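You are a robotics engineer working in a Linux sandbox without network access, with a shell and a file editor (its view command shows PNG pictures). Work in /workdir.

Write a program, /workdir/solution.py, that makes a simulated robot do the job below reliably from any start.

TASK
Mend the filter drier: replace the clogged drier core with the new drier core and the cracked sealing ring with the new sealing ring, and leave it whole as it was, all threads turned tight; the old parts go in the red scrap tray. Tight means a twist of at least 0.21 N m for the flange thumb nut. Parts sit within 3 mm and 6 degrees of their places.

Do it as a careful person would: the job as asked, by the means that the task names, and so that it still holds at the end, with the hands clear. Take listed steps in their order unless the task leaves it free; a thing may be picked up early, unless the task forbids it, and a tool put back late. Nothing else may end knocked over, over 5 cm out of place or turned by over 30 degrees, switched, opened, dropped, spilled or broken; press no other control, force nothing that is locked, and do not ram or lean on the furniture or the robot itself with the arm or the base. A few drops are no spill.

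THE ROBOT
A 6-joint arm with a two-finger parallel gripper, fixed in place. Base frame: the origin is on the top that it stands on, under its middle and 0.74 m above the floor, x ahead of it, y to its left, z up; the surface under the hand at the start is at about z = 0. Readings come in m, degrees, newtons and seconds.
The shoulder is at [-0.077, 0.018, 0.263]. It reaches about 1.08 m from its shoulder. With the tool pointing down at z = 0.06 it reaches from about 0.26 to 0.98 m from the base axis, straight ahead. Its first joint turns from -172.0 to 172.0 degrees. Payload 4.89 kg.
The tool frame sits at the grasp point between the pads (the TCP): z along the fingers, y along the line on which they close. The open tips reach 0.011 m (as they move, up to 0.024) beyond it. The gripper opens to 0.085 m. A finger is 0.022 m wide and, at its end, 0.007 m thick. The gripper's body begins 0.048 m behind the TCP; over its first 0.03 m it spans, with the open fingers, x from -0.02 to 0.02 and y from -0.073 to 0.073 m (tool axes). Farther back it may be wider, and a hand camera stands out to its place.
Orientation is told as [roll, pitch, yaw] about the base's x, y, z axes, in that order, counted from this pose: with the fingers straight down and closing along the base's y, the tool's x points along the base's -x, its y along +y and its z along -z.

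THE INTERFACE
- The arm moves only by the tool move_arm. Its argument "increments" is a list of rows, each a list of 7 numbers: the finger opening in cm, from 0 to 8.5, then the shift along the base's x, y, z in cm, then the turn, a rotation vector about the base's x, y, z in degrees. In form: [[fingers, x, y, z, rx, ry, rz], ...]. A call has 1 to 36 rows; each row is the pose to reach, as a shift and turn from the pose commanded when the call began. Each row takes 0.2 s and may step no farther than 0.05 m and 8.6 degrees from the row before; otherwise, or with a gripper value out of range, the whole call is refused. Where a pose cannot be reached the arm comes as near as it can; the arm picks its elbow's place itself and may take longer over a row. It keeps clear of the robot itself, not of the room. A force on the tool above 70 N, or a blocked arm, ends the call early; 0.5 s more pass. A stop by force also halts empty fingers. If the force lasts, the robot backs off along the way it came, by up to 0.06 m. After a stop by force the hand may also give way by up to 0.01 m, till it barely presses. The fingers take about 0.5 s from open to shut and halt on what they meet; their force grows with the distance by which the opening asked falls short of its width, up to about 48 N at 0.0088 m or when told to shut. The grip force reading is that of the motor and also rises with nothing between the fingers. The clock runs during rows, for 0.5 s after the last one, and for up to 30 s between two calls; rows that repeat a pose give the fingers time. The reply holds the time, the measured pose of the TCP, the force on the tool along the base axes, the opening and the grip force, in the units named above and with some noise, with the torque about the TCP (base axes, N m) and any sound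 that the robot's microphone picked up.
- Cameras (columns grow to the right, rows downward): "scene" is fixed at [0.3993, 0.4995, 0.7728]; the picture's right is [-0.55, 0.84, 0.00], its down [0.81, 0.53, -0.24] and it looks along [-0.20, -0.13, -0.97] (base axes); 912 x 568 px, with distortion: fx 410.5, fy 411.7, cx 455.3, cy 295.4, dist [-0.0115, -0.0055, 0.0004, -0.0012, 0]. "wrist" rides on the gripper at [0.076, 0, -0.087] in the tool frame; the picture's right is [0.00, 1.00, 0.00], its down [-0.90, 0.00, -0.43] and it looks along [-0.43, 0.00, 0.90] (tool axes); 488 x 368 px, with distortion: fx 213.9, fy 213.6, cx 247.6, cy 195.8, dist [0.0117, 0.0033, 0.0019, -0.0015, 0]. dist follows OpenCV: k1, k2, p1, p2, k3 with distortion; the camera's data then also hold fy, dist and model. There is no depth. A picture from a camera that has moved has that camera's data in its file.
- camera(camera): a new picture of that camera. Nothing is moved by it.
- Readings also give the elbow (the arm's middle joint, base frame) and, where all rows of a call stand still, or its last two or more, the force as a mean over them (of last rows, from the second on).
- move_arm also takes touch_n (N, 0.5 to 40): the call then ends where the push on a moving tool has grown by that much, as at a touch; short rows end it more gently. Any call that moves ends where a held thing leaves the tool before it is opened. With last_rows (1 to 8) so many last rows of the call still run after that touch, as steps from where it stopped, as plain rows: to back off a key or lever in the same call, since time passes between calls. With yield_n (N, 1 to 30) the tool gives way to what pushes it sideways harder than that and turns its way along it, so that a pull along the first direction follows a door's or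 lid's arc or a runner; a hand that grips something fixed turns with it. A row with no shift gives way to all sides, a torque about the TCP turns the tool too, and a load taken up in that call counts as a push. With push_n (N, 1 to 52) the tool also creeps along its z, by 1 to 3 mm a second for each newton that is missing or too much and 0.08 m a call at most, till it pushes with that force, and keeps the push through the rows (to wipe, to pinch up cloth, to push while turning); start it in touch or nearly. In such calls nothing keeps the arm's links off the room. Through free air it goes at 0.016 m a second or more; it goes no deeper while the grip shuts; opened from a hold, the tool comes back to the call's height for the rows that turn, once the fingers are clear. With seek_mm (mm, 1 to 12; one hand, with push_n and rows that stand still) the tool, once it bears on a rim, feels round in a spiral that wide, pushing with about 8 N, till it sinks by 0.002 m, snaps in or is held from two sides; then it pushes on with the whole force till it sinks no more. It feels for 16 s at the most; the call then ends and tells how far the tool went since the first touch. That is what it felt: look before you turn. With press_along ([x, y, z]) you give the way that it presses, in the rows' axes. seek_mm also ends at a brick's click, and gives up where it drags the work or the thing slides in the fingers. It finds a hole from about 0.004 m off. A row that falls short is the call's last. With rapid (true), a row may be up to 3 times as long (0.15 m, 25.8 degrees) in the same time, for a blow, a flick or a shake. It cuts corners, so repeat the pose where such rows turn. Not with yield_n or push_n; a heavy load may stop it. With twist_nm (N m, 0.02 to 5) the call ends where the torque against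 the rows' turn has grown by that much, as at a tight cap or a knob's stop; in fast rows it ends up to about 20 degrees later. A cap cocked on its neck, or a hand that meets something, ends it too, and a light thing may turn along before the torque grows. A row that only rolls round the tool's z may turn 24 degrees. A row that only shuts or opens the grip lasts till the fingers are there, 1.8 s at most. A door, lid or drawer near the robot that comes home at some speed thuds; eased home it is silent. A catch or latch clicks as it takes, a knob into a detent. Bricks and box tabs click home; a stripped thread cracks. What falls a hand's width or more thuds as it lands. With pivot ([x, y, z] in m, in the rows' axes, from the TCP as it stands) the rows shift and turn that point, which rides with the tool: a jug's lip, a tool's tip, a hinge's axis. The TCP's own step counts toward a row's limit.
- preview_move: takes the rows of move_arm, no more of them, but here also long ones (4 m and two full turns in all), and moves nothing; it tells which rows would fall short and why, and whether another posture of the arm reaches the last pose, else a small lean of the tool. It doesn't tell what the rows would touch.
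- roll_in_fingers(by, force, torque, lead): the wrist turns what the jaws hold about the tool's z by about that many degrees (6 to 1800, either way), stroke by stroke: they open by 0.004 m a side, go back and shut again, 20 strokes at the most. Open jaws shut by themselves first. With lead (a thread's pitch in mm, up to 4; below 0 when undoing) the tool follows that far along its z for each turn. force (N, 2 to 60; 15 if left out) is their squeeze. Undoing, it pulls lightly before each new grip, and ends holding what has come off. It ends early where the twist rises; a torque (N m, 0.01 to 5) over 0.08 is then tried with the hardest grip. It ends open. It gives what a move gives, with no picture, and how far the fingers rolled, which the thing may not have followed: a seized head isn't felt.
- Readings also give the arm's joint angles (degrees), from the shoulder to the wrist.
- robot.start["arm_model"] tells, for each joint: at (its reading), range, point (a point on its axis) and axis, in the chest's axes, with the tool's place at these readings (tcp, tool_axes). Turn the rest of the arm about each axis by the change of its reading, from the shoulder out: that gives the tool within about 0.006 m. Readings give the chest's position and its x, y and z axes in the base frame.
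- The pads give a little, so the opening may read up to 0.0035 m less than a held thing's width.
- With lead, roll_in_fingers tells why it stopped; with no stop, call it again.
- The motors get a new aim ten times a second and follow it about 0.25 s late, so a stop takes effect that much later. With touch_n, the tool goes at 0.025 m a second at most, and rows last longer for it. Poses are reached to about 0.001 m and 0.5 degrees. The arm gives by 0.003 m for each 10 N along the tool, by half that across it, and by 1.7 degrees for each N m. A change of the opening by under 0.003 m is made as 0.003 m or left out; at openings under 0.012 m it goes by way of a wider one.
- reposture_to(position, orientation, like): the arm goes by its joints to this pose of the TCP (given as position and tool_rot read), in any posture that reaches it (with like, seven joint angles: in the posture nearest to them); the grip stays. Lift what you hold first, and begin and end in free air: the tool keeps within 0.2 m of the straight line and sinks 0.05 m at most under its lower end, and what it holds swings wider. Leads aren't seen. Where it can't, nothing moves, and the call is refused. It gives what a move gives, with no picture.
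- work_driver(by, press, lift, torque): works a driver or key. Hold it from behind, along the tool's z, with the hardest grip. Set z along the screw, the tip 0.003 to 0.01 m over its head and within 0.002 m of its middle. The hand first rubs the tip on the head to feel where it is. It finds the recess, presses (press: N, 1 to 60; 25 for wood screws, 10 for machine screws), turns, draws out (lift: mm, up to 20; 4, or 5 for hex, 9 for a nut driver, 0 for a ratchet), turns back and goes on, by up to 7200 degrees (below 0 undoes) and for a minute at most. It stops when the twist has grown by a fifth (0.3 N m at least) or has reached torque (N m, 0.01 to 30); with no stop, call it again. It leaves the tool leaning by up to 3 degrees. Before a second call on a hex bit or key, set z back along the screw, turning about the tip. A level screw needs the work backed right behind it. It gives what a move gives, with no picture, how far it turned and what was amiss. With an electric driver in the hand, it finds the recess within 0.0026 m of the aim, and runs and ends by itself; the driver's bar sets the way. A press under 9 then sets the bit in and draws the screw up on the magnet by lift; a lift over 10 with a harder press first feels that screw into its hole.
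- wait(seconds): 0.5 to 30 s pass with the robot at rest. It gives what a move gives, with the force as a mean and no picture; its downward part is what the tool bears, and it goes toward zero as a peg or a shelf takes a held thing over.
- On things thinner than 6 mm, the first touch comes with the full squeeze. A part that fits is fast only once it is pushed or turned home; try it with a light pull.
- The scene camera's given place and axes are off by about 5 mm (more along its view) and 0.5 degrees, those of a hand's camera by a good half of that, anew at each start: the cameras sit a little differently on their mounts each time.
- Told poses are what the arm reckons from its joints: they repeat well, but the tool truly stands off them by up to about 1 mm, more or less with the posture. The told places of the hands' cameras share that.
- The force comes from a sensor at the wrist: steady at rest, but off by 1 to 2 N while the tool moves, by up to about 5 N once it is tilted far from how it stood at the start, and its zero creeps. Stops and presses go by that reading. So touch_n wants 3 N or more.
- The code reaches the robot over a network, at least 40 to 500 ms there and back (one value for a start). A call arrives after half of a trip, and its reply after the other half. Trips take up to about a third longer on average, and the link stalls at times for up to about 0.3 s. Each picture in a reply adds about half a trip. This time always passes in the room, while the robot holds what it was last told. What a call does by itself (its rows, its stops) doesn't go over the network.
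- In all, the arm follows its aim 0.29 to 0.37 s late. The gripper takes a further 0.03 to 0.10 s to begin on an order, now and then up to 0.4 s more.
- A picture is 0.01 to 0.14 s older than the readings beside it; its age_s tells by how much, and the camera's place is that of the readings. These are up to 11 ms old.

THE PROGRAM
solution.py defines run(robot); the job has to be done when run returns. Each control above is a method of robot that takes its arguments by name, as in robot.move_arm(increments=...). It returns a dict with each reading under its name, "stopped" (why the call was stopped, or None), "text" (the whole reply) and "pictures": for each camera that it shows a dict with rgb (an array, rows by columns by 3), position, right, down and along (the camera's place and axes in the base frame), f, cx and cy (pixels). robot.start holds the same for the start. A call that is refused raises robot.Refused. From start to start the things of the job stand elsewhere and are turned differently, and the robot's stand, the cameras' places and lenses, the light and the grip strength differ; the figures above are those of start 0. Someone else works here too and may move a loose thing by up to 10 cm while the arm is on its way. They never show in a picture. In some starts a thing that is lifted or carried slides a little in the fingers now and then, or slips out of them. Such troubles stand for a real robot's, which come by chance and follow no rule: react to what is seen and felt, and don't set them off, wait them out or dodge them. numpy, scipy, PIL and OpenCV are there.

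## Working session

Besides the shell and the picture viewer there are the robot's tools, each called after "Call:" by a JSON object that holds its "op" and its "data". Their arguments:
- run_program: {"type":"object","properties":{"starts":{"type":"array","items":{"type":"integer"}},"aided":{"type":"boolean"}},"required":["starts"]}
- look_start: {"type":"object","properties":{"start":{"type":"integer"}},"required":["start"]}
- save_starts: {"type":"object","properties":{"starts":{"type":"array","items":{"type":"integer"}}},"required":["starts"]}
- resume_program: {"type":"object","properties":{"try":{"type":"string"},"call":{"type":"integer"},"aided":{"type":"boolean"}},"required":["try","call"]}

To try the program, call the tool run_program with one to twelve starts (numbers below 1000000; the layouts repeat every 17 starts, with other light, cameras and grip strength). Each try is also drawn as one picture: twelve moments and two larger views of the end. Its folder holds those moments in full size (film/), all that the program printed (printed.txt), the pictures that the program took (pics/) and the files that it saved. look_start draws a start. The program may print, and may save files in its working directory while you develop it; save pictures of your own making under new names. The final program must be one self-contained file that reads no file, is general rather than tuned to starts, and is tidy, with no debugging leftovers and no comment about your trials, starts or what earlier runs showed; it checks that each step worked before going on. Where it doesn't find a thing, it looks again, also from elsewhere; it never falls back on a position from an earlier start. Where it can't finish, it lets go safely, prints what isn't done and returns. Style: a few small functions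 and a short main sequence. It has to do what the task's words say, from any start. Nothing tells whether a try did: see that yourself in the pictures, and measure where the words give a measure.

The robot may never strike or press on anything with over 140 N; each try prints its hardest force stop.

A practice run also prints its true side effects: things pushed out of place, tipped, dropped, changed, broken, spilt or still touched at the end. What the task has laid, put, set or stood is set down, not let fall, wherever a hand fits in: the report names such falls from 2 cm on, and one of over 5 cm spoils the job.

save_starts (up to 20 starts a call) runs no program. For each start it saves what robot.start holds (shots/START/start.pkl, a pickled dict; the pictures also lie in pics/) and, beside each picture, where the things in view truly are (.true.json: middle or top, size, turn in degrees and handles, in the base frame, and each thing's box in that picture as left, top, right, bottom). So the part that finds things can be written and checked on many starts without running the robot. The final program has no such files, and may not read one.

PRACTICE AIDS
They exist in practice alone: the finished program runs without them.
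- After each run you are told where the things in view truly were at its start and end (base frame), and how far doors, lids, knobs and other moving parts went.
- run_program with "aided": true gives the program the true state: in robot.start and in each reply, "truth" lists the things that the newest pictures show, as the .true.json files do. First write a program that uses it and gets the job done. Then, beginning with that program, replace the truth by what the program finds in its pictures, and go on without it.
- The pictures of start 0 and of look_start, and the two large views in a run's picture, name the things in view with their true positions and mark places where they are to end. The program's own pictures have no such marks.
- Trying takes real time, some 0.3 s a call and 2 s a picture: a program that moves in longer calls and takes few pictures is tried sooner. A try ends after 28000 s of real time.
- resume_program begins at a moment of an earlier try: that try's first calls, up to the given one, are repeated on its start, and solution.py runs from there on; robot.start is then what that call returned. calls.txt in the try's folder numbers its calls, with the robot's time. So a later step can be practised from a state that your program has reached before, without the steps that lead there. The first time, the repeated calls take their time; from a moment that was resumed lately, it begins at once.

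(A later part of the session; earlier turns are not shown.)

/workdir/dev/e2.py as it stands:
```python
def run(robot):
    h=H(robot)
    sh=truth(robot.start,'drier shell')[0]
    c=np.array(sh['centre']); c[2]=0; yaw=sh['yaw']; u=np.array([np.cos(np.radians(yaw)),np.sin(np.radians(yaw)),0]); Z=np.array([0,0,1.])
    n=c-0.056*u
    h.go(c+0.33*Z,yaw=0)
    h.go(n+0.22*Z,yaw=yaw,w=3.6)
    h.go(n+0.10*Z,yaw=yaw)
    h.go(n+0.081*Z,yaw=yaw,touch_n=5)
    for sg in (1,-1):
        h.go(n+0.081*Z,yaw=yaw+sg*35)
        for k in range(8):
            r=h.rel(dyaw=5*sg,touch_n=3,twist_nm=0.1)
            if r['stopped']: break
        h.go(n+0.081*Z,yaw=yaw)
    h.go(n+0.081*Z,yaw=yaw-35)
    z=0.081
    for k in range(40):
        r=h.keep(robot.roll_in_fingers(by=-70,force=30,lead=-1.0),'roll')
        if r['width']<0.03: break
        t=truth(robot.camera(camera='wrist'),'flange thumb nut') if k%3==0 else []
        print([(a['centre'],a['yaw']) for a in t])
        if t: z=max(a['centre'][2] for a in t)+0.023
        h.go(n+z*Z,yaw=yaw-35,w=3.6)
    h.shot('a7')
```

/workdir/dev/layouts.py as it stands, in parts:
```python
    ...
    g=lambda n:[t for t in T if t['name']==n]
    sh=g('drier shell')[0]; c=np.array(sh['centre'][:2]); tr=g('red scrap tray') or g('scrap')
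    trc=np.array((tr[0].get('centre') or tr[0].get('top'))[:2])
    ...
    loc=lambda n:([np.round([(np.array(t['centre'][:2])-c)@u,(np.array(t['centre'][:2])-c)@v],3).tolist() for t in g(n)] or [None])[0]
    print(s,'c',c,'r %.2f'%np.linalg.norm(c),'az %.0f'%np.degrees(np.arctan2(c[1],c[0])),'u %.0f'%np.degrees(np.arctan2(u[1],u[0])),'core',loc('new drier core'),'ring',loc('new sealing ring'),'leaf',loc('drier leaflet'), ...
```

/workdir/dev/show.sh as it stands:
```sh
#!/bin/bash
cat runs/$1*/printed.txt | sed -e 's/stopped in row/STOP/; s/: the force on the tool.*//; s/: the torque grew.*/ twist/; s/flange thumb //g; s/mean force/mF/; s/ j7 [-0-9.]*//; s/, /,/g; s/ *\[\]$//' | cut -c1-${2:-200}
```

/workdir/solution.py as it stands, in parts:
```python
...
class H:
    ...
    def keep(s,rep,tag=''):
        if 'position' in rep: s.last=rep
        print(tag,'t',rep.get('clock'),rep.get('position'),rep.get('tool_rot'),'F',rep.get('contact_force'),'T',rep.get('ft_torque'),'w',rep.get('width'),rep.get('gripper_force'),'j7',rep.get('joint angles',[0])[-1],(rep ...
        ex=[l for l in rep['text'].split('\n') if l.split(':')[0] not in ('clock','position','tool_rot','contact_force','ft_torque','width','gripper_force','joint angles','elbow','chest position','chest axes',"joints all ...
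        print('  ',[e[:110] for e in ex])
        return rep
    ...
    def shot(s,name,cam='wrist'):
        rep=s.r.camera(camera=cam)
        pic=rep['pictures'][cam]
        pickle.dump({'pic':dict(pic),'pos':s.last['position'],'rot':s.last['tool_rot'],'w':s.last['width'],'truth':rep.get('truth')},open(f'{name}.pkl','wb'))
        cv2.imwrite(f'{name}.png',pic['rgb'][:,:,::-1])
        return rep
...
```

View /workdir/m1.png

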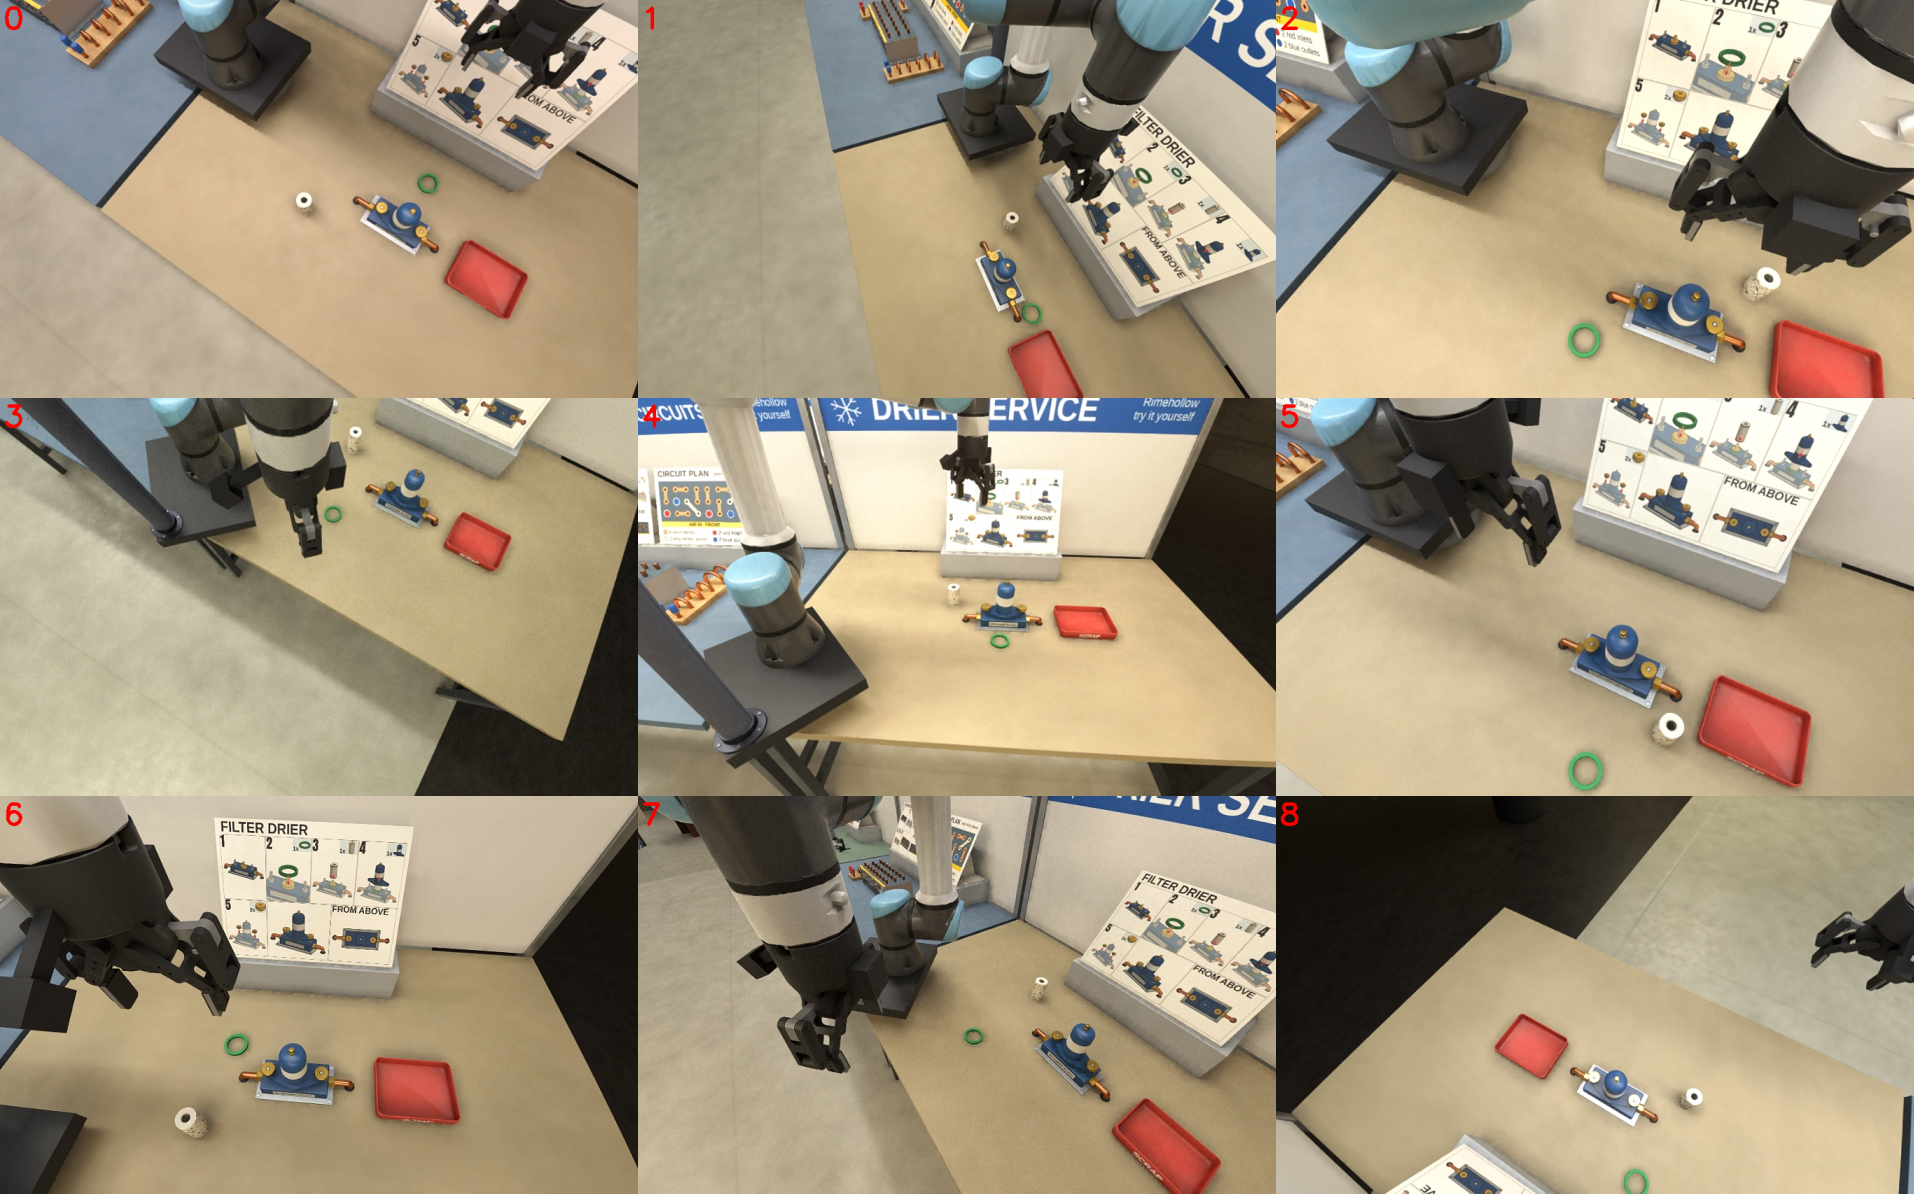

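View /workdir/m2.png

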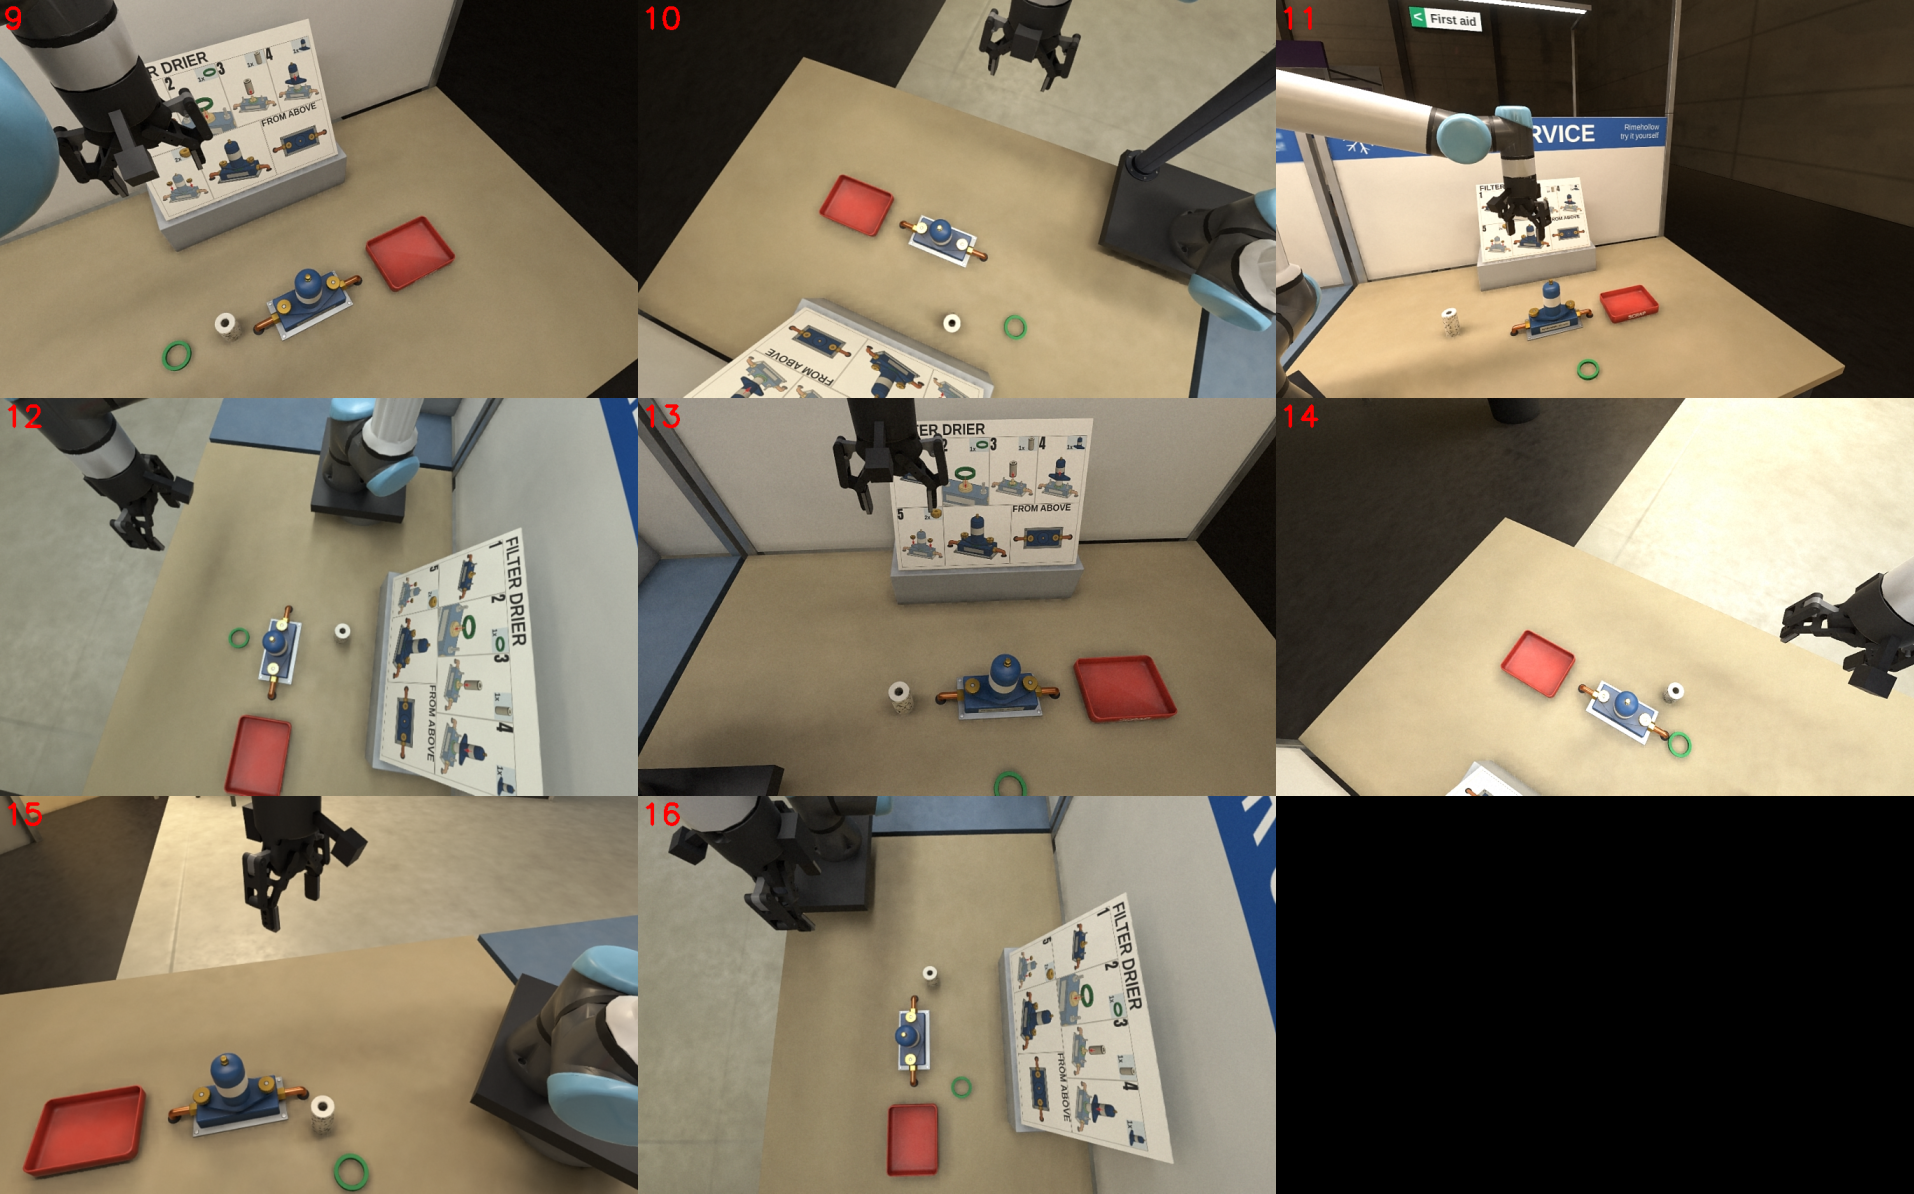

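View /workdir/m3.png

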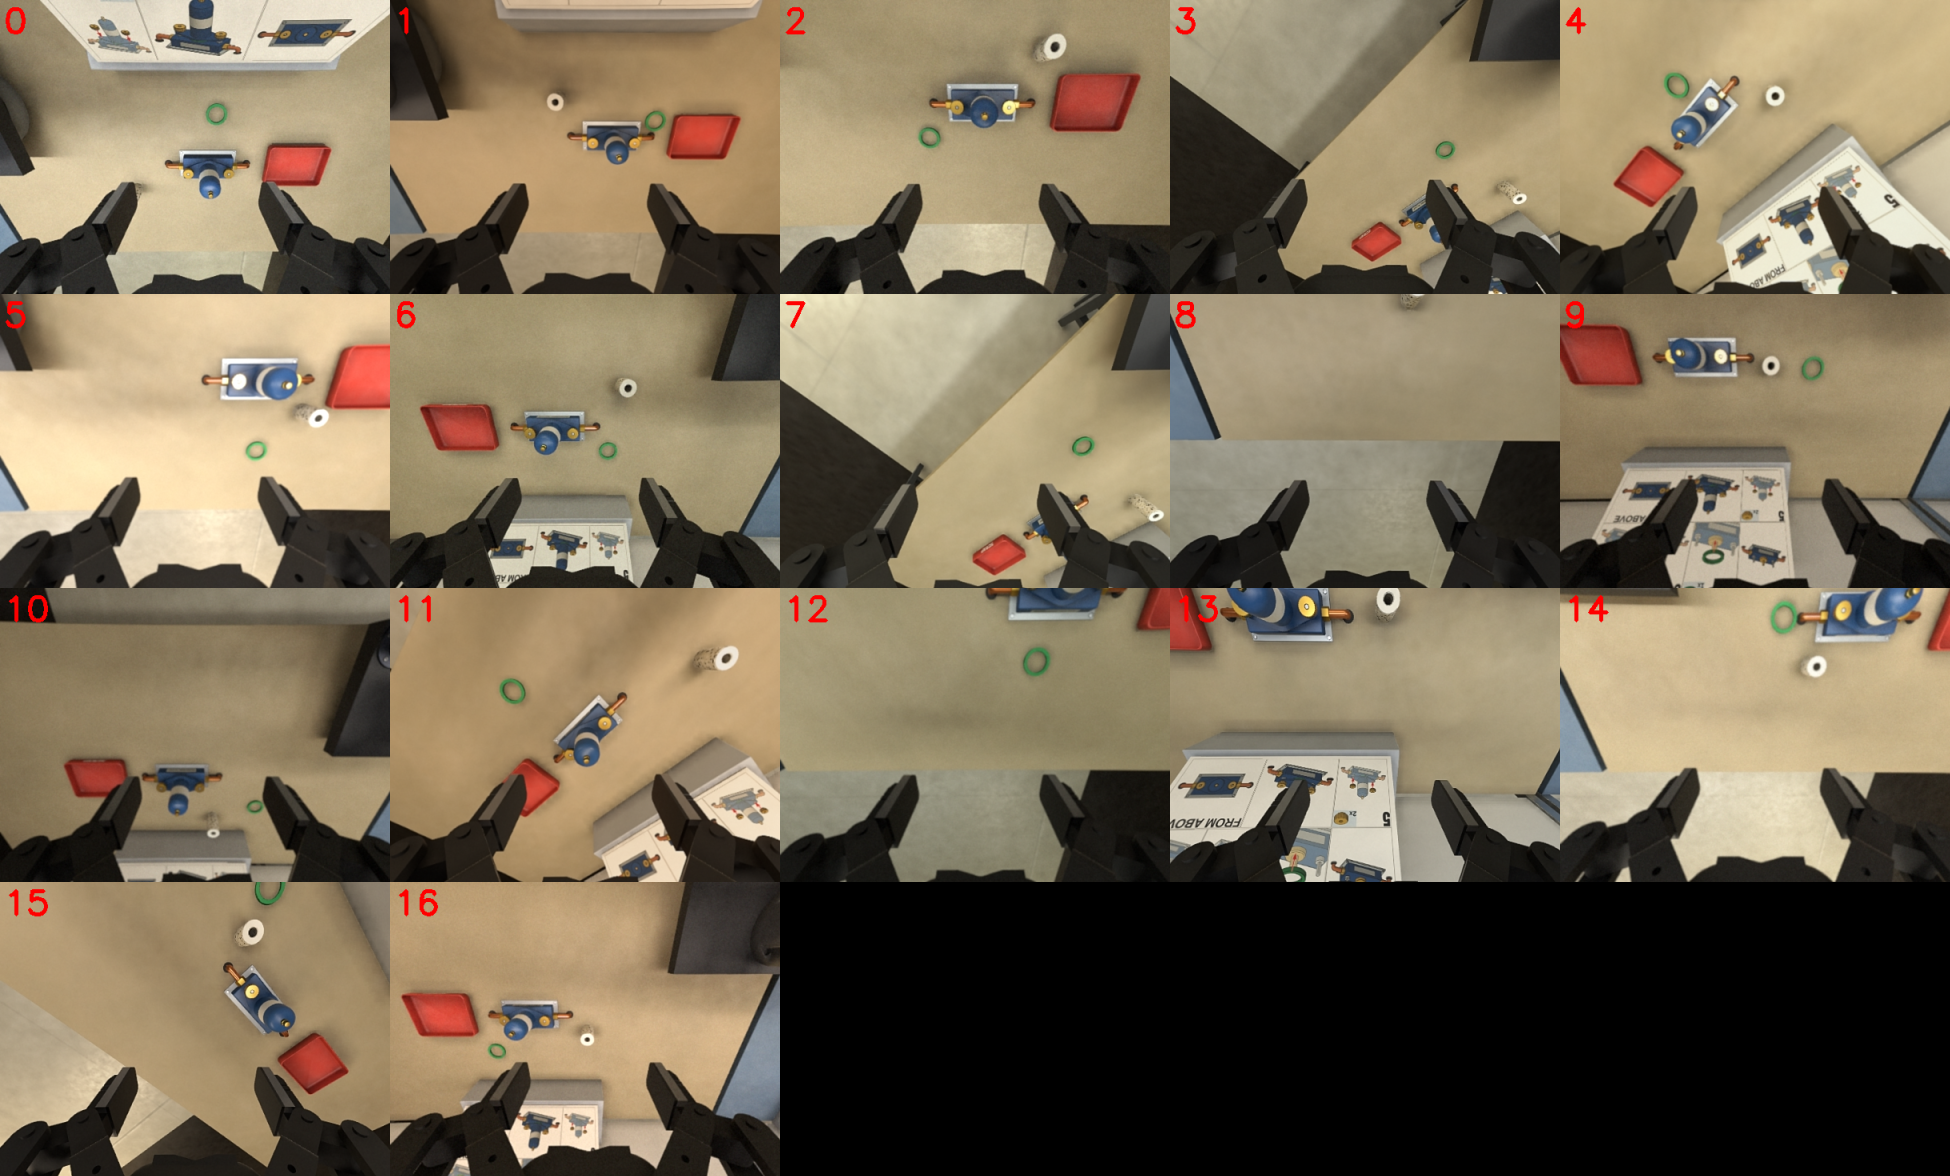

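```bash
mkdir -p /workdir/dev && cd /workdir && cat > dev/aided1.py <<'E'
import numpy as np, cv2, pickle
from scipy.spatial.transform import Rotation as Rot
UP=np.array([0,0,1.])
def heading(a): return np.array([np.cos(np.radians(a)),np.sin(np.radians(a)),0])
def level(p,z): return np.array([p[0],p[1],z])
class Trouble(Exception): pass
class Arm:
    def __init__(s,robot):
        s.robot,s.state,s.opening=robot,robot.start,.085; s.n=0; s.watch=None; s.calls=0
    @property
    def pos(s): return np.array(s.state['position'])
    @property
    def rot(s): return Rot.from_euler('xyz',s.state['tool_rot'],degrees=True)
    @property
    def yaw(s):
        j,y=s.state['joint angles'],s.state['tool_rot'][2]
        return y+360*round((j[0]-j[-1]-y)/360)
    def send(s,rows,tag='',**kw):
        r=s.state=s.robot.move_arm(increments=np.array(rows,float).tolist(),**kw); s.calls+=1
        ex=[l[:120] for l in r['text'].split('\n') if l.split(':')[0] not in ('clock','position','tool_rot','contact_force','ft_torque','width','gripper_force','joint angles','elbow','chest position','chest axes',"joints allow a turn about the tool's z of",'mean force')]
        t=[(np.round((np.array(a['centre'])-s.pos)*1000).tolist(),a['tilt']) for a in r.get('truth',[]) if s.watch and s.watch in a['name'] and np.linalg.norm(np.array(a['centre'])-s.pos)<.1]
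        print(s.calls,tag,'t',r['clock'],r['position'],'%.1f'%s.yaw,'F',r.get('mean force',r['contact_force']),'Tz',r['ft_torque'][2],'w',r['width'],r['gripper_force'],t or '',ex or '')
        return r['stopped']
    def move(s,to,yaw=None,lean=(0,0,0),step=.04,hold=0,tag='move',**kw):
        yaw=s.yaw if yaw is None else yaw
        while abs(yaw-s.yaw)>170:
            s.move((s.pos+to)/2,(yaw+s.yaw)/2)
        shift,turn=np.array(to)-s.pos,yaw-s.yaw
        tip=(Rot.from_euler('z',-turn,degrees=True)*Rot.from_rotvec(lean,degrees=True)*Rot.from_euler('z',yaw,degrees=True)*s.rot.inv()).as_rotvec(degrees=True)
        n=int(min(36-hold,max(1,np.ceil(np.linalg.norm(shift)/step),np.ceil(np.hypot(turn,np.linalg.norm(tip))/8))))
        rows=[[s.opening*100,*(shift*100*k),*(Rot.from_euler('z',turn*k,degrees=True)*Rot.from_rotvec(tip*k,degrees=True)).as_rotvec(degrees=True)] for k in np.arange(1,n+1)/n]
        return s.send(rows+rows[-1:]*hold,tag,**kw)
    def settle(s,to,yaw=None,**kw):
        yaw=s.yaw if yaw is None else yaw
        for _ in range(3):
            if np.linalg.norm(s.pos-to)<.0003 and abs(s.yaw-yaw)<.4: break
            s.move(to,yaw,**kw)
    def grip(s,w):
        s.opening=w; s.send([[w*100,0,0,0,0,0,0]]*2,'grip'); return s.state['width']
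    def travel(s,to,yaw=None,clear=.2,**kw):
        z=max(clear,to[2])
        if s.pos[2]<z-.003: s.move(level(s.pos,z))
        s.move(level(to,z),yaw,**kw)
        if z>to[2]+.003: s.move(to,yaw,**kw)
    def feel(s,to,step=.003,touch=4,**kw):
        return s.move(to,step=step,touch_n=touch,tag='feel',**kw)
    def shot(s,tag,cam='wrist'):
        rep=s.robot.camera(camera=cam); s.n+=1; s.calls+=1
        pic=dict(rep['pictures'][cam])
        pickle.dump({'pic':pic,'pos':s.state['position'],'rot':s.state['tool_rot'],'w':s.state['width'],'truth':rep.get('truth'),'tag':tag},open(f'p{s.n:02d}_{tag}.pkl','wb'))
        print(s.calls,'SHOT',s.n,tag,[(a['name'].replace('flange thumb ','').replace('drier ','').replace('sealing ',''),a.get('centre',a.get('top')),a.get('tilt')) for a in rep['truth'] if 'leaf' not in a['name']])
        return rep['truth']
def near(T,name,p):
    c=[a for a in T if a['name']==name]
    if not c: return None
    return min(c,key=lambda a:np.linalg.norm(np.array(a.get('centre',a.get('top')))[:2]-p[:2]))
def cen(a): return np.array(a.get('centre',a.get('top')))
def base_yaw(p): return np.degrees(np.arctan2(p[1],p[0])-np.arcsin(.0746/np.hypot(p[0],p[1])))
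def hand(w):
    side=[(w/2+.004,.011,-.024),(w/2+.018,.016,.016),(w/4+.035,.02,.04),(.05,.025,.06)]
    return np.array([(0,s*y,r,z) for y,r,z in side for s in(1,-1)]+[(0,0,.04,.048),(0,0,.06,.09),(-.076,0,.03,.06)])
class Bench:
    def __init__(s,c,yaw,tray):
        s.c,s.yaw,s.u,s.v=level(c,0),yaw,heading(yaw),heading(yaw+90); s.tray=tray; s.top=.162; s.loose={}
    def obstacles(s,skip=None):
        o=[(s.c+t*s.u,.036,.066) for t in(-.05,-.025,0,.025,.05)]+[(s.c+t*s.u,.014,.035) for t in(-.11,-.09,.09,.11)]+[(s.c,.027,s.top)]
        o+=[(s.c+a*s.u+b*s.v,.01,.008) for a in(-.072,.072) for b in(-.033,.033)]
        o+=[(s.tray+a*s.u+b*s.v,.025,.03) for a in np.linspace(-.06,.06,5) for b in(-.04,0,.04)]
        o+=[(s.c+a*s.u+b*s.v,.04,z) for a in np.linspace(-.18,.18,10) for b,z in((.29,.17),(.35,.26),(.41,.38))]
        for k,(p,r,z) in s.loose.items():
            if k!=skip:
                o.append((p,r,z))
                if k=='shell': o+=[(p+t*s.u,.02,.01) for t in(-.05,.05)]
        return np.array([(p[0],p[1],r,z) for p,r,z in o])
    def room(s,p,yaw,w,skip=None):
        h,o=hand(w),s.obstacles(skip)
        xy=p[:2]+h[:,:1]*heading(yaw)[:2]+h[:,1:2]*heading(yaw+90)[:2]
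        gap=np.linalg.norm(xy[:,None]-o[:,:2],axis=2)-h[:,2:3]-o[:,2]
        return np.maximum(gap,p[2]+h[:,3:4]-o[:,3]).min()
    def grasp(s,p,w,prefer,skip,side=0):
        opts=[(p+sg*side*heading(y+90),y,sg) for y in base_yaw(p)+np.arange(-160,161,10) for sg in(1,-1)]
        b=max(opts,key=lambda o:min(s.room(o[0],o[1],w,skip),.025)-2e-5*abs(o[1]-prefer))
        print('GRASP',skip,b,s.room(b[0],b[1],w,skip)); return b
    def spot(s,origin,r,top):
        o=s.obstacles()
        sp=[s.c+a*s.u+b*s.v for a in np.arange(-.2,.21,.02) for b in np.arange(-.22,.2,.02)]
        def score(p):
            gap=(np.linalg.norm(o[:,:2]-p[:2],axis=1)-o[:,2]-r-.4*np.minimum(np.maximum(o[:,3],top),.16)).min()
            return min(gap,.025)-.05*np.linalg.norm(p-level(origin,0))
        return max(sp,key=score)
STROKE=46
def window(b,i):
    p=b.studs[i]; j=base_yaw(p); mid=b.yaw+180*i
    mid=j+(mid-j+180)%360-180
    mid=np.clip(mid,j-172+STROKE/2,j+172-STROKE/2)
    return mid
def strokes(arm,turn,n,**kw):
    rows=[]
    for _ in range(n):
        rows+=[[0,0,0,0,0,0,0]]+[[0,0,0,0,0,0,turn*k] for k in(.5,1,1)]+[[3.6,0,0,0,0,0,turn*k] for k in(1,.5,0,0)]
    arm.opening=.036
    return arm.send(rows,'strokes',**kw)
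def held(arm,lo,hi,what):
    if not lo<arm.state['width']<hi:
        arm.shot('lost'); arm.shot('lost_s','scene')
        raise Trouble('lost '+what)
def nut_off(arm,b,i):
    p,mid=b.studs[i],window(b,i); arm.watch='nut'
    arm.travel(level(p,.12),mid,.2); arm.grip(.036); arm.settle(level(p,.12),mid)
    arm.shot('nut%d'%i)
    arm.settle(level(p,.097),mid-STROKE/2); arm.shot('nutlow%d'%i)
    if arm.feel(level(p,.081),step=.005): raise Trouble('nut blocked')
    for k in range(13):
        arm.settle(level(p,.081+.004*min(1,k/10)),mid-STROKE/2)
        if strokes(arm,STROKE,4): raise Trouble('stroke stop')
    for k in range(8):
        arm.settle(level(p,.085),mid-STROKE/2); arm.grip(0); arm.move(level(p,.085),mid+STROKE/2,step=.01)
        if not arm.feel(level(p,.1),step=.002,touch=6): break
        arm.grip(.036)
    else: raise Trouble('nut stuck')
    arm.move(level(p,.11),mid); held(arm,.024,.033,'nut'); arm.shot('nuthand%d'%i)
    q=b.spot(p,.014,.016); _,yaw,_=b.grasp(level(q,.027),.036,mid,None)
    arm.move(level(q,.12),mid); arm.move(level(q,.12),yaw); arm.shot('nutspot%d'%i); arm.move(level(q,.042)); held(arm,.024,.033,'nut')
    arm.feel(level(q,.015)); arm.grip(.04); arm.move(level(q,.08)); 
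    b.loose['nut%d'%i]=(level(cen(near(arm.shot('nutparked%d'%i),'flange thumb nut',q)),0),.015,.016)
def shell_off(arm,b):
    arm.watch='shell'
    arm.travel(level(b.c,.2),b.yaw,.2); arm.grip(.07); arm.settle(level(b.c,.2),b.yaw); arm.shot('shell')
    arm.settle(level(b.c,.165))
    if arm.feel(level(b.c,.125),step=.005): raise Trouble('shell blocked')
    arm.settle(level(b.c,.125)); arm.grip(0); held(arm,.048,.055,'shell'); arm.shot('shellgrip')
    arm.feel(level(b.c,.15),step=.005,touch=20); arm.move(level(b.c,.215),step=.02); held(arm,.048,.055,'shell'); arm.shot('shellhand')
    b.top=.121
    q=b.spot(b.c,.06,.118)
    arm.move(level(q,.215),step=.03); arm.shot('shellspot'); arm.move(level(q,.1),step=.03); held(arm,.048,.055,'shell')
    arm.feel(level(q,.07)); arm.grip(.075); arm.move(level(q,.17))
    b.loose['shell']=(level(cen(near(arm.shot('shellparked'),'drier shell',q)),0),.032,.118)
def tray_now(arm,b,tag):
    t=near(arm.shot(tag),'scrap',b.tray)
    if t is not None: b.tray=level(cen(t),0)
def core_out(arm,b):
    arm.watch='clogged'
    arm.travel(level(b.c,.17),b.yaw,.17); arm.grip(.06); arm.settle(level(b.c,.15),b.yaw); arm.shot('oldcore')
    if arm.feel(level(b.c,.10),step=.005): raise Trouble('core blocked')
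    arm.grip(0); held(arm,.034,.043,'old core')
    arm.feel(level(b.c,.135),step=.005,touch=35); held(arm,.034,.043,'old core'); b.top=.066
    arm.move(level(b.c,.145)); tray_now(arm,b,'oldcorehand')
    arm.move(level(b.tray+.04*b.u,.145)); tray_now(arm,b,'tray'); q=b.tray+.04*b.u
    arm.move(level(q,.145)); arm.move(level(q,.075)); held(arm,.034,.043,'old core'); arm.feel(level(q,.04)); arm.grip(.06); arm.move(level(q,.15)); arm.shot('oldcoreparked')
    b.loose['oldcore']=(q,.019,.08)
def ring_out(arm,b):
    arm.watch='cracked'; c=b.c
    d=b.v if (b.loose['shell'][0]-c)@b.v<0 else -b.v
    arm.travel(level(c,.11),b.yaw,.15); arm.grip(.065); arm.settle(level(c,.11),b.yaw); arm.shot('oldring')
    arm.settle(level(c,.075)); arm.feel(level(c,.057)); arm.grip(0)
    arm.move(arm.pos+.011*UP,step=.004); arm.move(arm.pos+.013*d,step=.005); arm.feel(arm.pos-.005*UP,step=.002,touch=3); arm.grip(.065)
    arm.move(level(arm.pos,.11)); t=near(arm.shot('oldringup'),'cracked sealing ring',c)
    lean=np.cross(UP,d)*15; R=Rot.from_rotvec(lean,degrees=True); nz,nd=R.apply(UP),R.apply(d)
    g=c+.011*d+.046*UP+.0235*nd+.022*nz
    arm.grip(.02); arm.move(g+.04*nz,b.yaw,lean); arm.settle(g+.02*nz,b.yaw,lean=lean); arm.shot('oldringlean')
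    arm.feel(g,yaw=b.yaw,lean=lean,touch=3); arm.grip(0); held(arm,.004,.014,'old ring')
    arm.move(arm.pos+.045*UP,b.yaw,lean,step=.01); arm.move(level(arm.pos,.125),b.yaw); held(arm,.004,.014,'old ring'); tray_now(arm,b,'oldringhand')
    q=b.tray-.04*b.u+.0235*d
    arm.move(level(q,.125)); tray_now(arm,b,'tray2'); q=b.tray-.04*b.u+.0235*d
    arm.move(level(q,.125)); arm.move(level(q,.05)); held(arm,.004,.014,'old ring'); arm.feel(level(q,.02),touch=3); arm.grip(.02); arm.move(level(q,.14)); arm.shot('oldringparked')
def approach(arm,b,key,name,z,w,look,side=0,prefer=None):
    for k in range(4):
        p,r,top=b.loose[key]
        g,yaw,sg=b.grasp(level(p,z),w,b.yaw if prefer is None else prefer,key,side)
        arm.travel(level(g,look),yaw,.19 if np.linalg.norm((arm.pos-g)[:2])>.01 else look); arm.grip(w); arm.settle(level(g,look),yaw)
        t=near(arm.shot('find'+key),name,p)
        if t is None: t=near(arm.shot('scene','scene'),name,p)
        b.loose[key]=(level(cen(t),0),r,top)
        if np.linalg.norm((cen(t)-p)[:2])<.003:
            g=g+level(cen(t)-p,0); arm.settle(level(g,z+.025),yaw); t2=near(arm.shot('findlow'+key),name,p)
            if np.linalg.norm(cen(t2)-cen(t))>.002: print('MOVED late'); b.loose[key]=(level(cen(t2),0),r,top); continue
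            if arm.feel(g,step=.005): raise Trouble('blocked at '+key)
            arm.grip(0); del b.loose[key]; return sg
        print('MOVED',key,p,cen(t))
    raise Trouble('not found')
def ring_in(arm,b):
    arm.watch='new seal'; c=b.c
    sg=approach(arm,b,'ring','new sealing ring',.028,.02,.1,.0235); held(arm,.004,.014,'ring')
    arm.move(level(arm.pos,.125),step=.02); held(arm,.004,.014,'ring'); arm.shot('ringhand')
    q=c+sg*.0225*b.v
    arm.travel(level(q,.11),b.yaw,.17); arm.settle(level(q,.095),b.yaw); held(arm,.004,.014,'ring'); t=near(arm.shot('ringover'),'new sealing ring',c)
    arm.settle(level(q+c-cen(t),.09))
    arm.feel(level(arm.pos,.075),step=.002,touch=3); arm.shot('ringlow'); arm.grip(.014); arm.move(level(arm.pos,.11)); arm.grip(.065)
    t=near(arm.shot('ringin'),'new sealing ring',c)
    if t['tilt']>3 or t['centre'][2]>.042: raise Trouble('ring not seated')
def core_in(arm,b):
    arm.watch='new drier'; c=b.c
    approach(arm,b,'core','new drier core',.056,.06,.13); held(arm,.034,.043,'core')
    arm.move(level(arm.pos,.14),step=.02); held(arm,.034,.043,'core'); arm.shot('corehand')
    arm.travel(level(c,.14),b.yaw,.19); arm.settle(level(c,.135),b.yaw); held(arm,.034,.043,'core'); t=near(arm.shot('coreover'),'new drier core',c)
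    arm.settle(level(2*c-cen(t),.13)); arm.feel(level(arm.pos,.09)); arm.shot('corelow')
    if arm.pos[2]>.11: raise Trouble('core not seated')
    arm.grip(.06); arm.move(level(c,.17)); arm.shot('corein'); b.top=.121
def shell_on(arm,b):
    arm.watch='shell'; c=b.c; p=b.loose['shell'][0]
    for k in range(3):
        arm.travel(level(p,.16),b.yaw,.17); arm.grip(.07); arm.settle(level(p,.16),b.yaw); t=near(arm.shot('findshell'),'drier shell',p)
        moved=np.linalg.norm((cen(t)-p)[:2])>.003; p=cen(t)
        if not moved: break
        print('MOVED shell')
    yaw=b.yaw+(t['yaw']-b.yaw+90)%180-90
    arm.settle(level(p,.12),yaw)
    if arm.feel(level(p,.081),step=.005): raise Trouble('shell blocked')
    arm.grip(0); held(arm,.048,.055,'shell'); del b.loose['shell']
    arm.move(level(p,.215),step=.03); held(arm,.048,.055,'shell'); arm.move(level(c,.215),b.yaw,step=.03); arm.settle(level(c,.213),b.yaw); held(arm,.048,.055,'shell')
    t=near(arm.shot('shellover'),'drier shell',c); arm.settle(level(2*c-cen(t),.21))
    arm.feel(level(arm.pos,.155),step=.005); arm.shot('shellmid'); arm.feel(level(arm.pos,.115)); arm.shot('shelllow')
    if arm.pos[2]>.135: raise Trouble('shell not seated')
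    arm.grip(.07); arm.move(level(c,.2)); arm.shot('shellin'); b.top=.162
def nut_on(arm,b,i):
    arm.watch='nut'; p,mid=b.studs[i],window(b,i)
    approach(arm,b,'nut%d'%i,'flange thumb nut',.027,.04,.09,prefer=mid); held(arm,.024,.033,'nut')
    arm.move(level(arm.pos,.12),step=.02); held(arm,.024,.033,'nut'); arm.move(arm.pos,mid)
    arm.move(level(p,.12),mid); arm.settle(level(p,.1),mid+STROKE/2); held(arm,.024,.033,'nut'); t=near(arm.shot('nutover%d'%i),'flange thumb nut',p)
    arm.settle(level(2*p-cen(t),.098)); arm.feel(level(arm.pos,.078),step=.002); arm.shot('nutlow%d'%i)
    if arm.pos[2]>.09: raise Trouble('nut not on')
    for k in range(18):
        if k: arm.settle(level(p,.085-.004*min(1,k/8)),mid+STROKE/2)
        if strokes(arm,-STROKE,4 if k else 1,twist_nm=.15): break
    else: raise Trouble('never tight')
    arm.shot('nutseat%d'%i)
    if arm.yaw<mid+5:
        y=arm.yaw+45; arm.grip(.036); arm.settle(level(p,.081),min(y,mid+STROKE/2+10))
    arm.grip(0)
    for k in range(14):
        arm.send([[0,0,0,0,0,0,-2.5]],'inch')
        if arm.state['ft_torque'][2]>.42: break
    arm.grip(.036); arm.move(level(p,.12)); arm.shot('nuton%d'%i)
def run(robot):
    arm=Arm(robot); T=robot.start['truth']
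    c=cen(near(T,'drier shell',UP)); tray=cen(near(T,'scrap',UP)); y0=near(T,'drier shell',UP)['yaw']
    yaw=y0 if heading(y0)@(tray-c)>0 else y0+180; yaw=(yaw+180)%360-180
    b=Bench(c,yaw,level(tray,0)); c=b.c; b.studs=[c-.056*b.u,c+.056*b.u]
    try:
        arm.travel(level(c-.07*b.v,.33),yaw+90,.33); T=arm.shot('survey')+arm.shot('survey_s','scene')+T
        for key,name,r,top in(('ring','new sealing ring',.028,.008),('core','new drier core',.019,.075)):
            b.loose[key]=(level(cen([a for a in T if a['name']==name][0]),0),r,top)
        arm.move(level(c+.06*b.v,.195),yaw+90); arm.shot('cal0')
        arm.move(level(c-.02*b.v,.195),yaw+90); arm.shot('cal1')
        arm.move(level(c+.02*b.v,.195),yaw-90); arm.shot('cal2')
        arm.move(level(c-.06*b.v,.195),yaw-90); arm.shot('cal3')
        for i in(0,1): nut_off(arm,b,i)
        shell_off(arm,b); core_out(arm,b); ring_out(arm,b); ring_in(arm,b); core_in(arm,b); shell_on(arm,b)
        for i in(1,0): nut_on(arm,b,i)
        arm.travel(level(c-.07*b.v,.33),yaw+90,.2); arm.shot('end'); print('DONE')
    except Trouble as e:
        print('TROUBLE',e); arm.shot('trouble'); arm.shot('trouble_s','scene')
E
cp dev/aided1.py solution.py; python3 -c "import solution"
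```

```text
(no output)
```

Call:
{"op": "run_program", "data": {"starts": [1], "aided": true}}

```text
start 1: the program ran to its end; ended at 1082 s after 470 calls; force stops 0; side effects: none; picture: runs/012_start1/film.png
truly, at the start (base frame, m): new drier core middle [0.113, 0.394, 0.038], turned 25.0 degrees; new sealing ring middle [0.175, 0.665, 0.004], turned 100.0 degrees; drier shell middle [0.22, 0.54, 0.103], turned 90.0 degrees; flange thumb nut middle [0.22, 0.484, 0.058], turned 90.0 degrees; flange thumb nut middle [0.22, 0.596, 0.058], turned 90.0 degrees; scrap top [0.22, 0.8, 0.004], turned 90.0 degrees; drier leaflet middle [-0.144, 0.54, 0.243], turned 90.0 degrees
truly, at the end (base frame, m): drier shell middle [0.22, 0.54, 0.103], turned 90.0 degrees; flange thumb nut middle [0.22, 0.484, 0.058], turned -124.0 degrees; flange thumb nut middle [0.22, 0.596, 0.058], turned -70.0 degrees; clogged drier core middle [0.22, 0.839, 0.042], turned 90.0 degrees; cracked sealing ring middle [0.22, 0.76, 0.008], turned 92.0 degrees; scrap top [0.22, 0.8, 0.004], turned 90.0 degrees; red scrap tray middle [0.22, 0.8, 0.015], turned 90.0 degrees; drier leaflet middle [-0.144, 0.54, 0.243], turned 90.0 degrees
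54 move t 1044.8 [0.2196, 0.4841, 0.0814] 113.1 F [0.2, 0.0, -0.3] Tz 0.02 w 0.036 0.0 [([0.0, -0.0, -22.0], 0)] 
455 move t 1046.1 [0.2196, 0.4841, 0.0814] 113.0 F [0.3, -0.1, -0.3] Tz 0.02 w 0.036 0.1 [([0.0, -0.0, -22.0], 0)] 
456 move t 1047.3 [0.2205, 0.4841, 0.0804] 112.7 F [0.6, -0.2, -0.4] Tz 0.0 w 0.036 0.0 [([-1.0, -0.0, -21.0], 0)] 
457 strokes t 1057.5 [0.2209, 0.4837, 0.0806] 113.0 F [0.1, 0.0, -0.1] Tz -0.02 w 0.036 0.2 [([-1.0, 0.0, -22.0], 0)] 
458 move t 1058.6 [0.2201, 0.4842, 0.0809] 112.9 F [0.5, -0.1, -0.2] Tz -0.01 w 0.036 0.2 [([-0.0, -0.0, -22.0], 0)] 
459 strokes t 1067.6 [0.2199, 0.4841, 0.0815] 105.2 F [0.1, -0.1, -0.2] Tz -0.28 w 0.0275 38.6 [([0.0, -0.0, -24.0], 0)] ['stopped in row 27: the torque grew by the amount asked; the commanded pose is now the measured one']
460 SHOT 59 nutseat0 [('new ring', [0.22, 0.54, 0.04], 0), ('shell', [0.22, 0.54, 0.103], 0), ('nut', [0.22, 0.484, 0.058], 0), ('nut', [0.22, 0.596, 0.058], 0), ('scrap', [0.22, 0.8, 0.004], None), ('red scrap tray', [0.22, 0.8, 0.015], 0)]
461 grip t 1069.5 [0.2199, 0.4841, 0.0815] 107.1 F [0.66, -0.29, 0.33] Tz -0.13 w 0.0275 38.8 [([0.0, -0.0, -24.0], 0)] 
462 inch t 1070.6 [0.2199, 0.4842, 0.0815] 105.2 F [0.5, 0.4, 0.0] Tz 0.32 w 0.0275 38.9 [([0.0, -0.0, -24.0], 0)] 
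463 inch t 1071.8 [0.2199, 0.4843, 0.0815] 102.8 F [0.3, -0.1, 0.1] Tz 0.4 w 0.0275 38.6 [([0.0, -0.0, -24.0], 0)] 
464 inch t 1073.0 [0.2198, 0.4843, 0.0815] 100.4 F [0.4, 0.2, -0.3] Tz 0.45 w 0.0275 39.3 [([0.0, -0.0, -24.0], 0)] 
465 grip t 1074.6 [0.2199, 0.4843, 0.0815] 99.8 F [0.22, 0.09, -0.17] Tz 0.0 w 0.036 0.1 [([0.0, -0.0, -24.0], 0)] 
466 move t 1075.8 [0.2194, 0.4838, 0.1198] 99.8 F [0.3, 0.3, -0.8] Tz -0.04 w 0.036 0.2 [([1.0, 0.0, -62.0], 0)] 
467 SHOT 60 nuton0 [('new ring', [0.22, 0.54, 0.04], 0), ('shell', [0.22, 0.54, 0.103], 0), ('nut', [0.22, 0.484, 0.058], 0), ('nut', [0.22, 0.596, 0.058], 0), ('scrap', [0.22, 0.8, 0.004], None), ('red scrap tray', [0.22, 0.8, 0.015], 0)]
468 move t 1078.5 [0.2197, 0.4841, 0.3302] 99.8 F [0.1, -0.1, -0.8] Tz -0.02 w 0.036 0.1  
469 move t 1081.7 [0.2904, 0.5396, 0.3298] 179.9 F [-0.3, -0.1, -0.6] Tz -0.02 w 0.036 0.1  
470 SHOT 61 end [('new ring', [0.22, 0.54, 0.04], 0), ('shell', [0.22, 0.54, 0.103], 0), ('nut', [0.22, 0.484, 0.058], 0), ('nut', [0.22, 0.596, 0.058], 0), ('clogged core', [0.22, 0.839, 0.042], 0), ('cracked ring', [0.22, 0.76, 0.008], 0), ('scrap', [0.22, 0.8, 0.004], None), ('red scrap tray', [0.22, 0.8, 0.015], 0)]
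DONE
```

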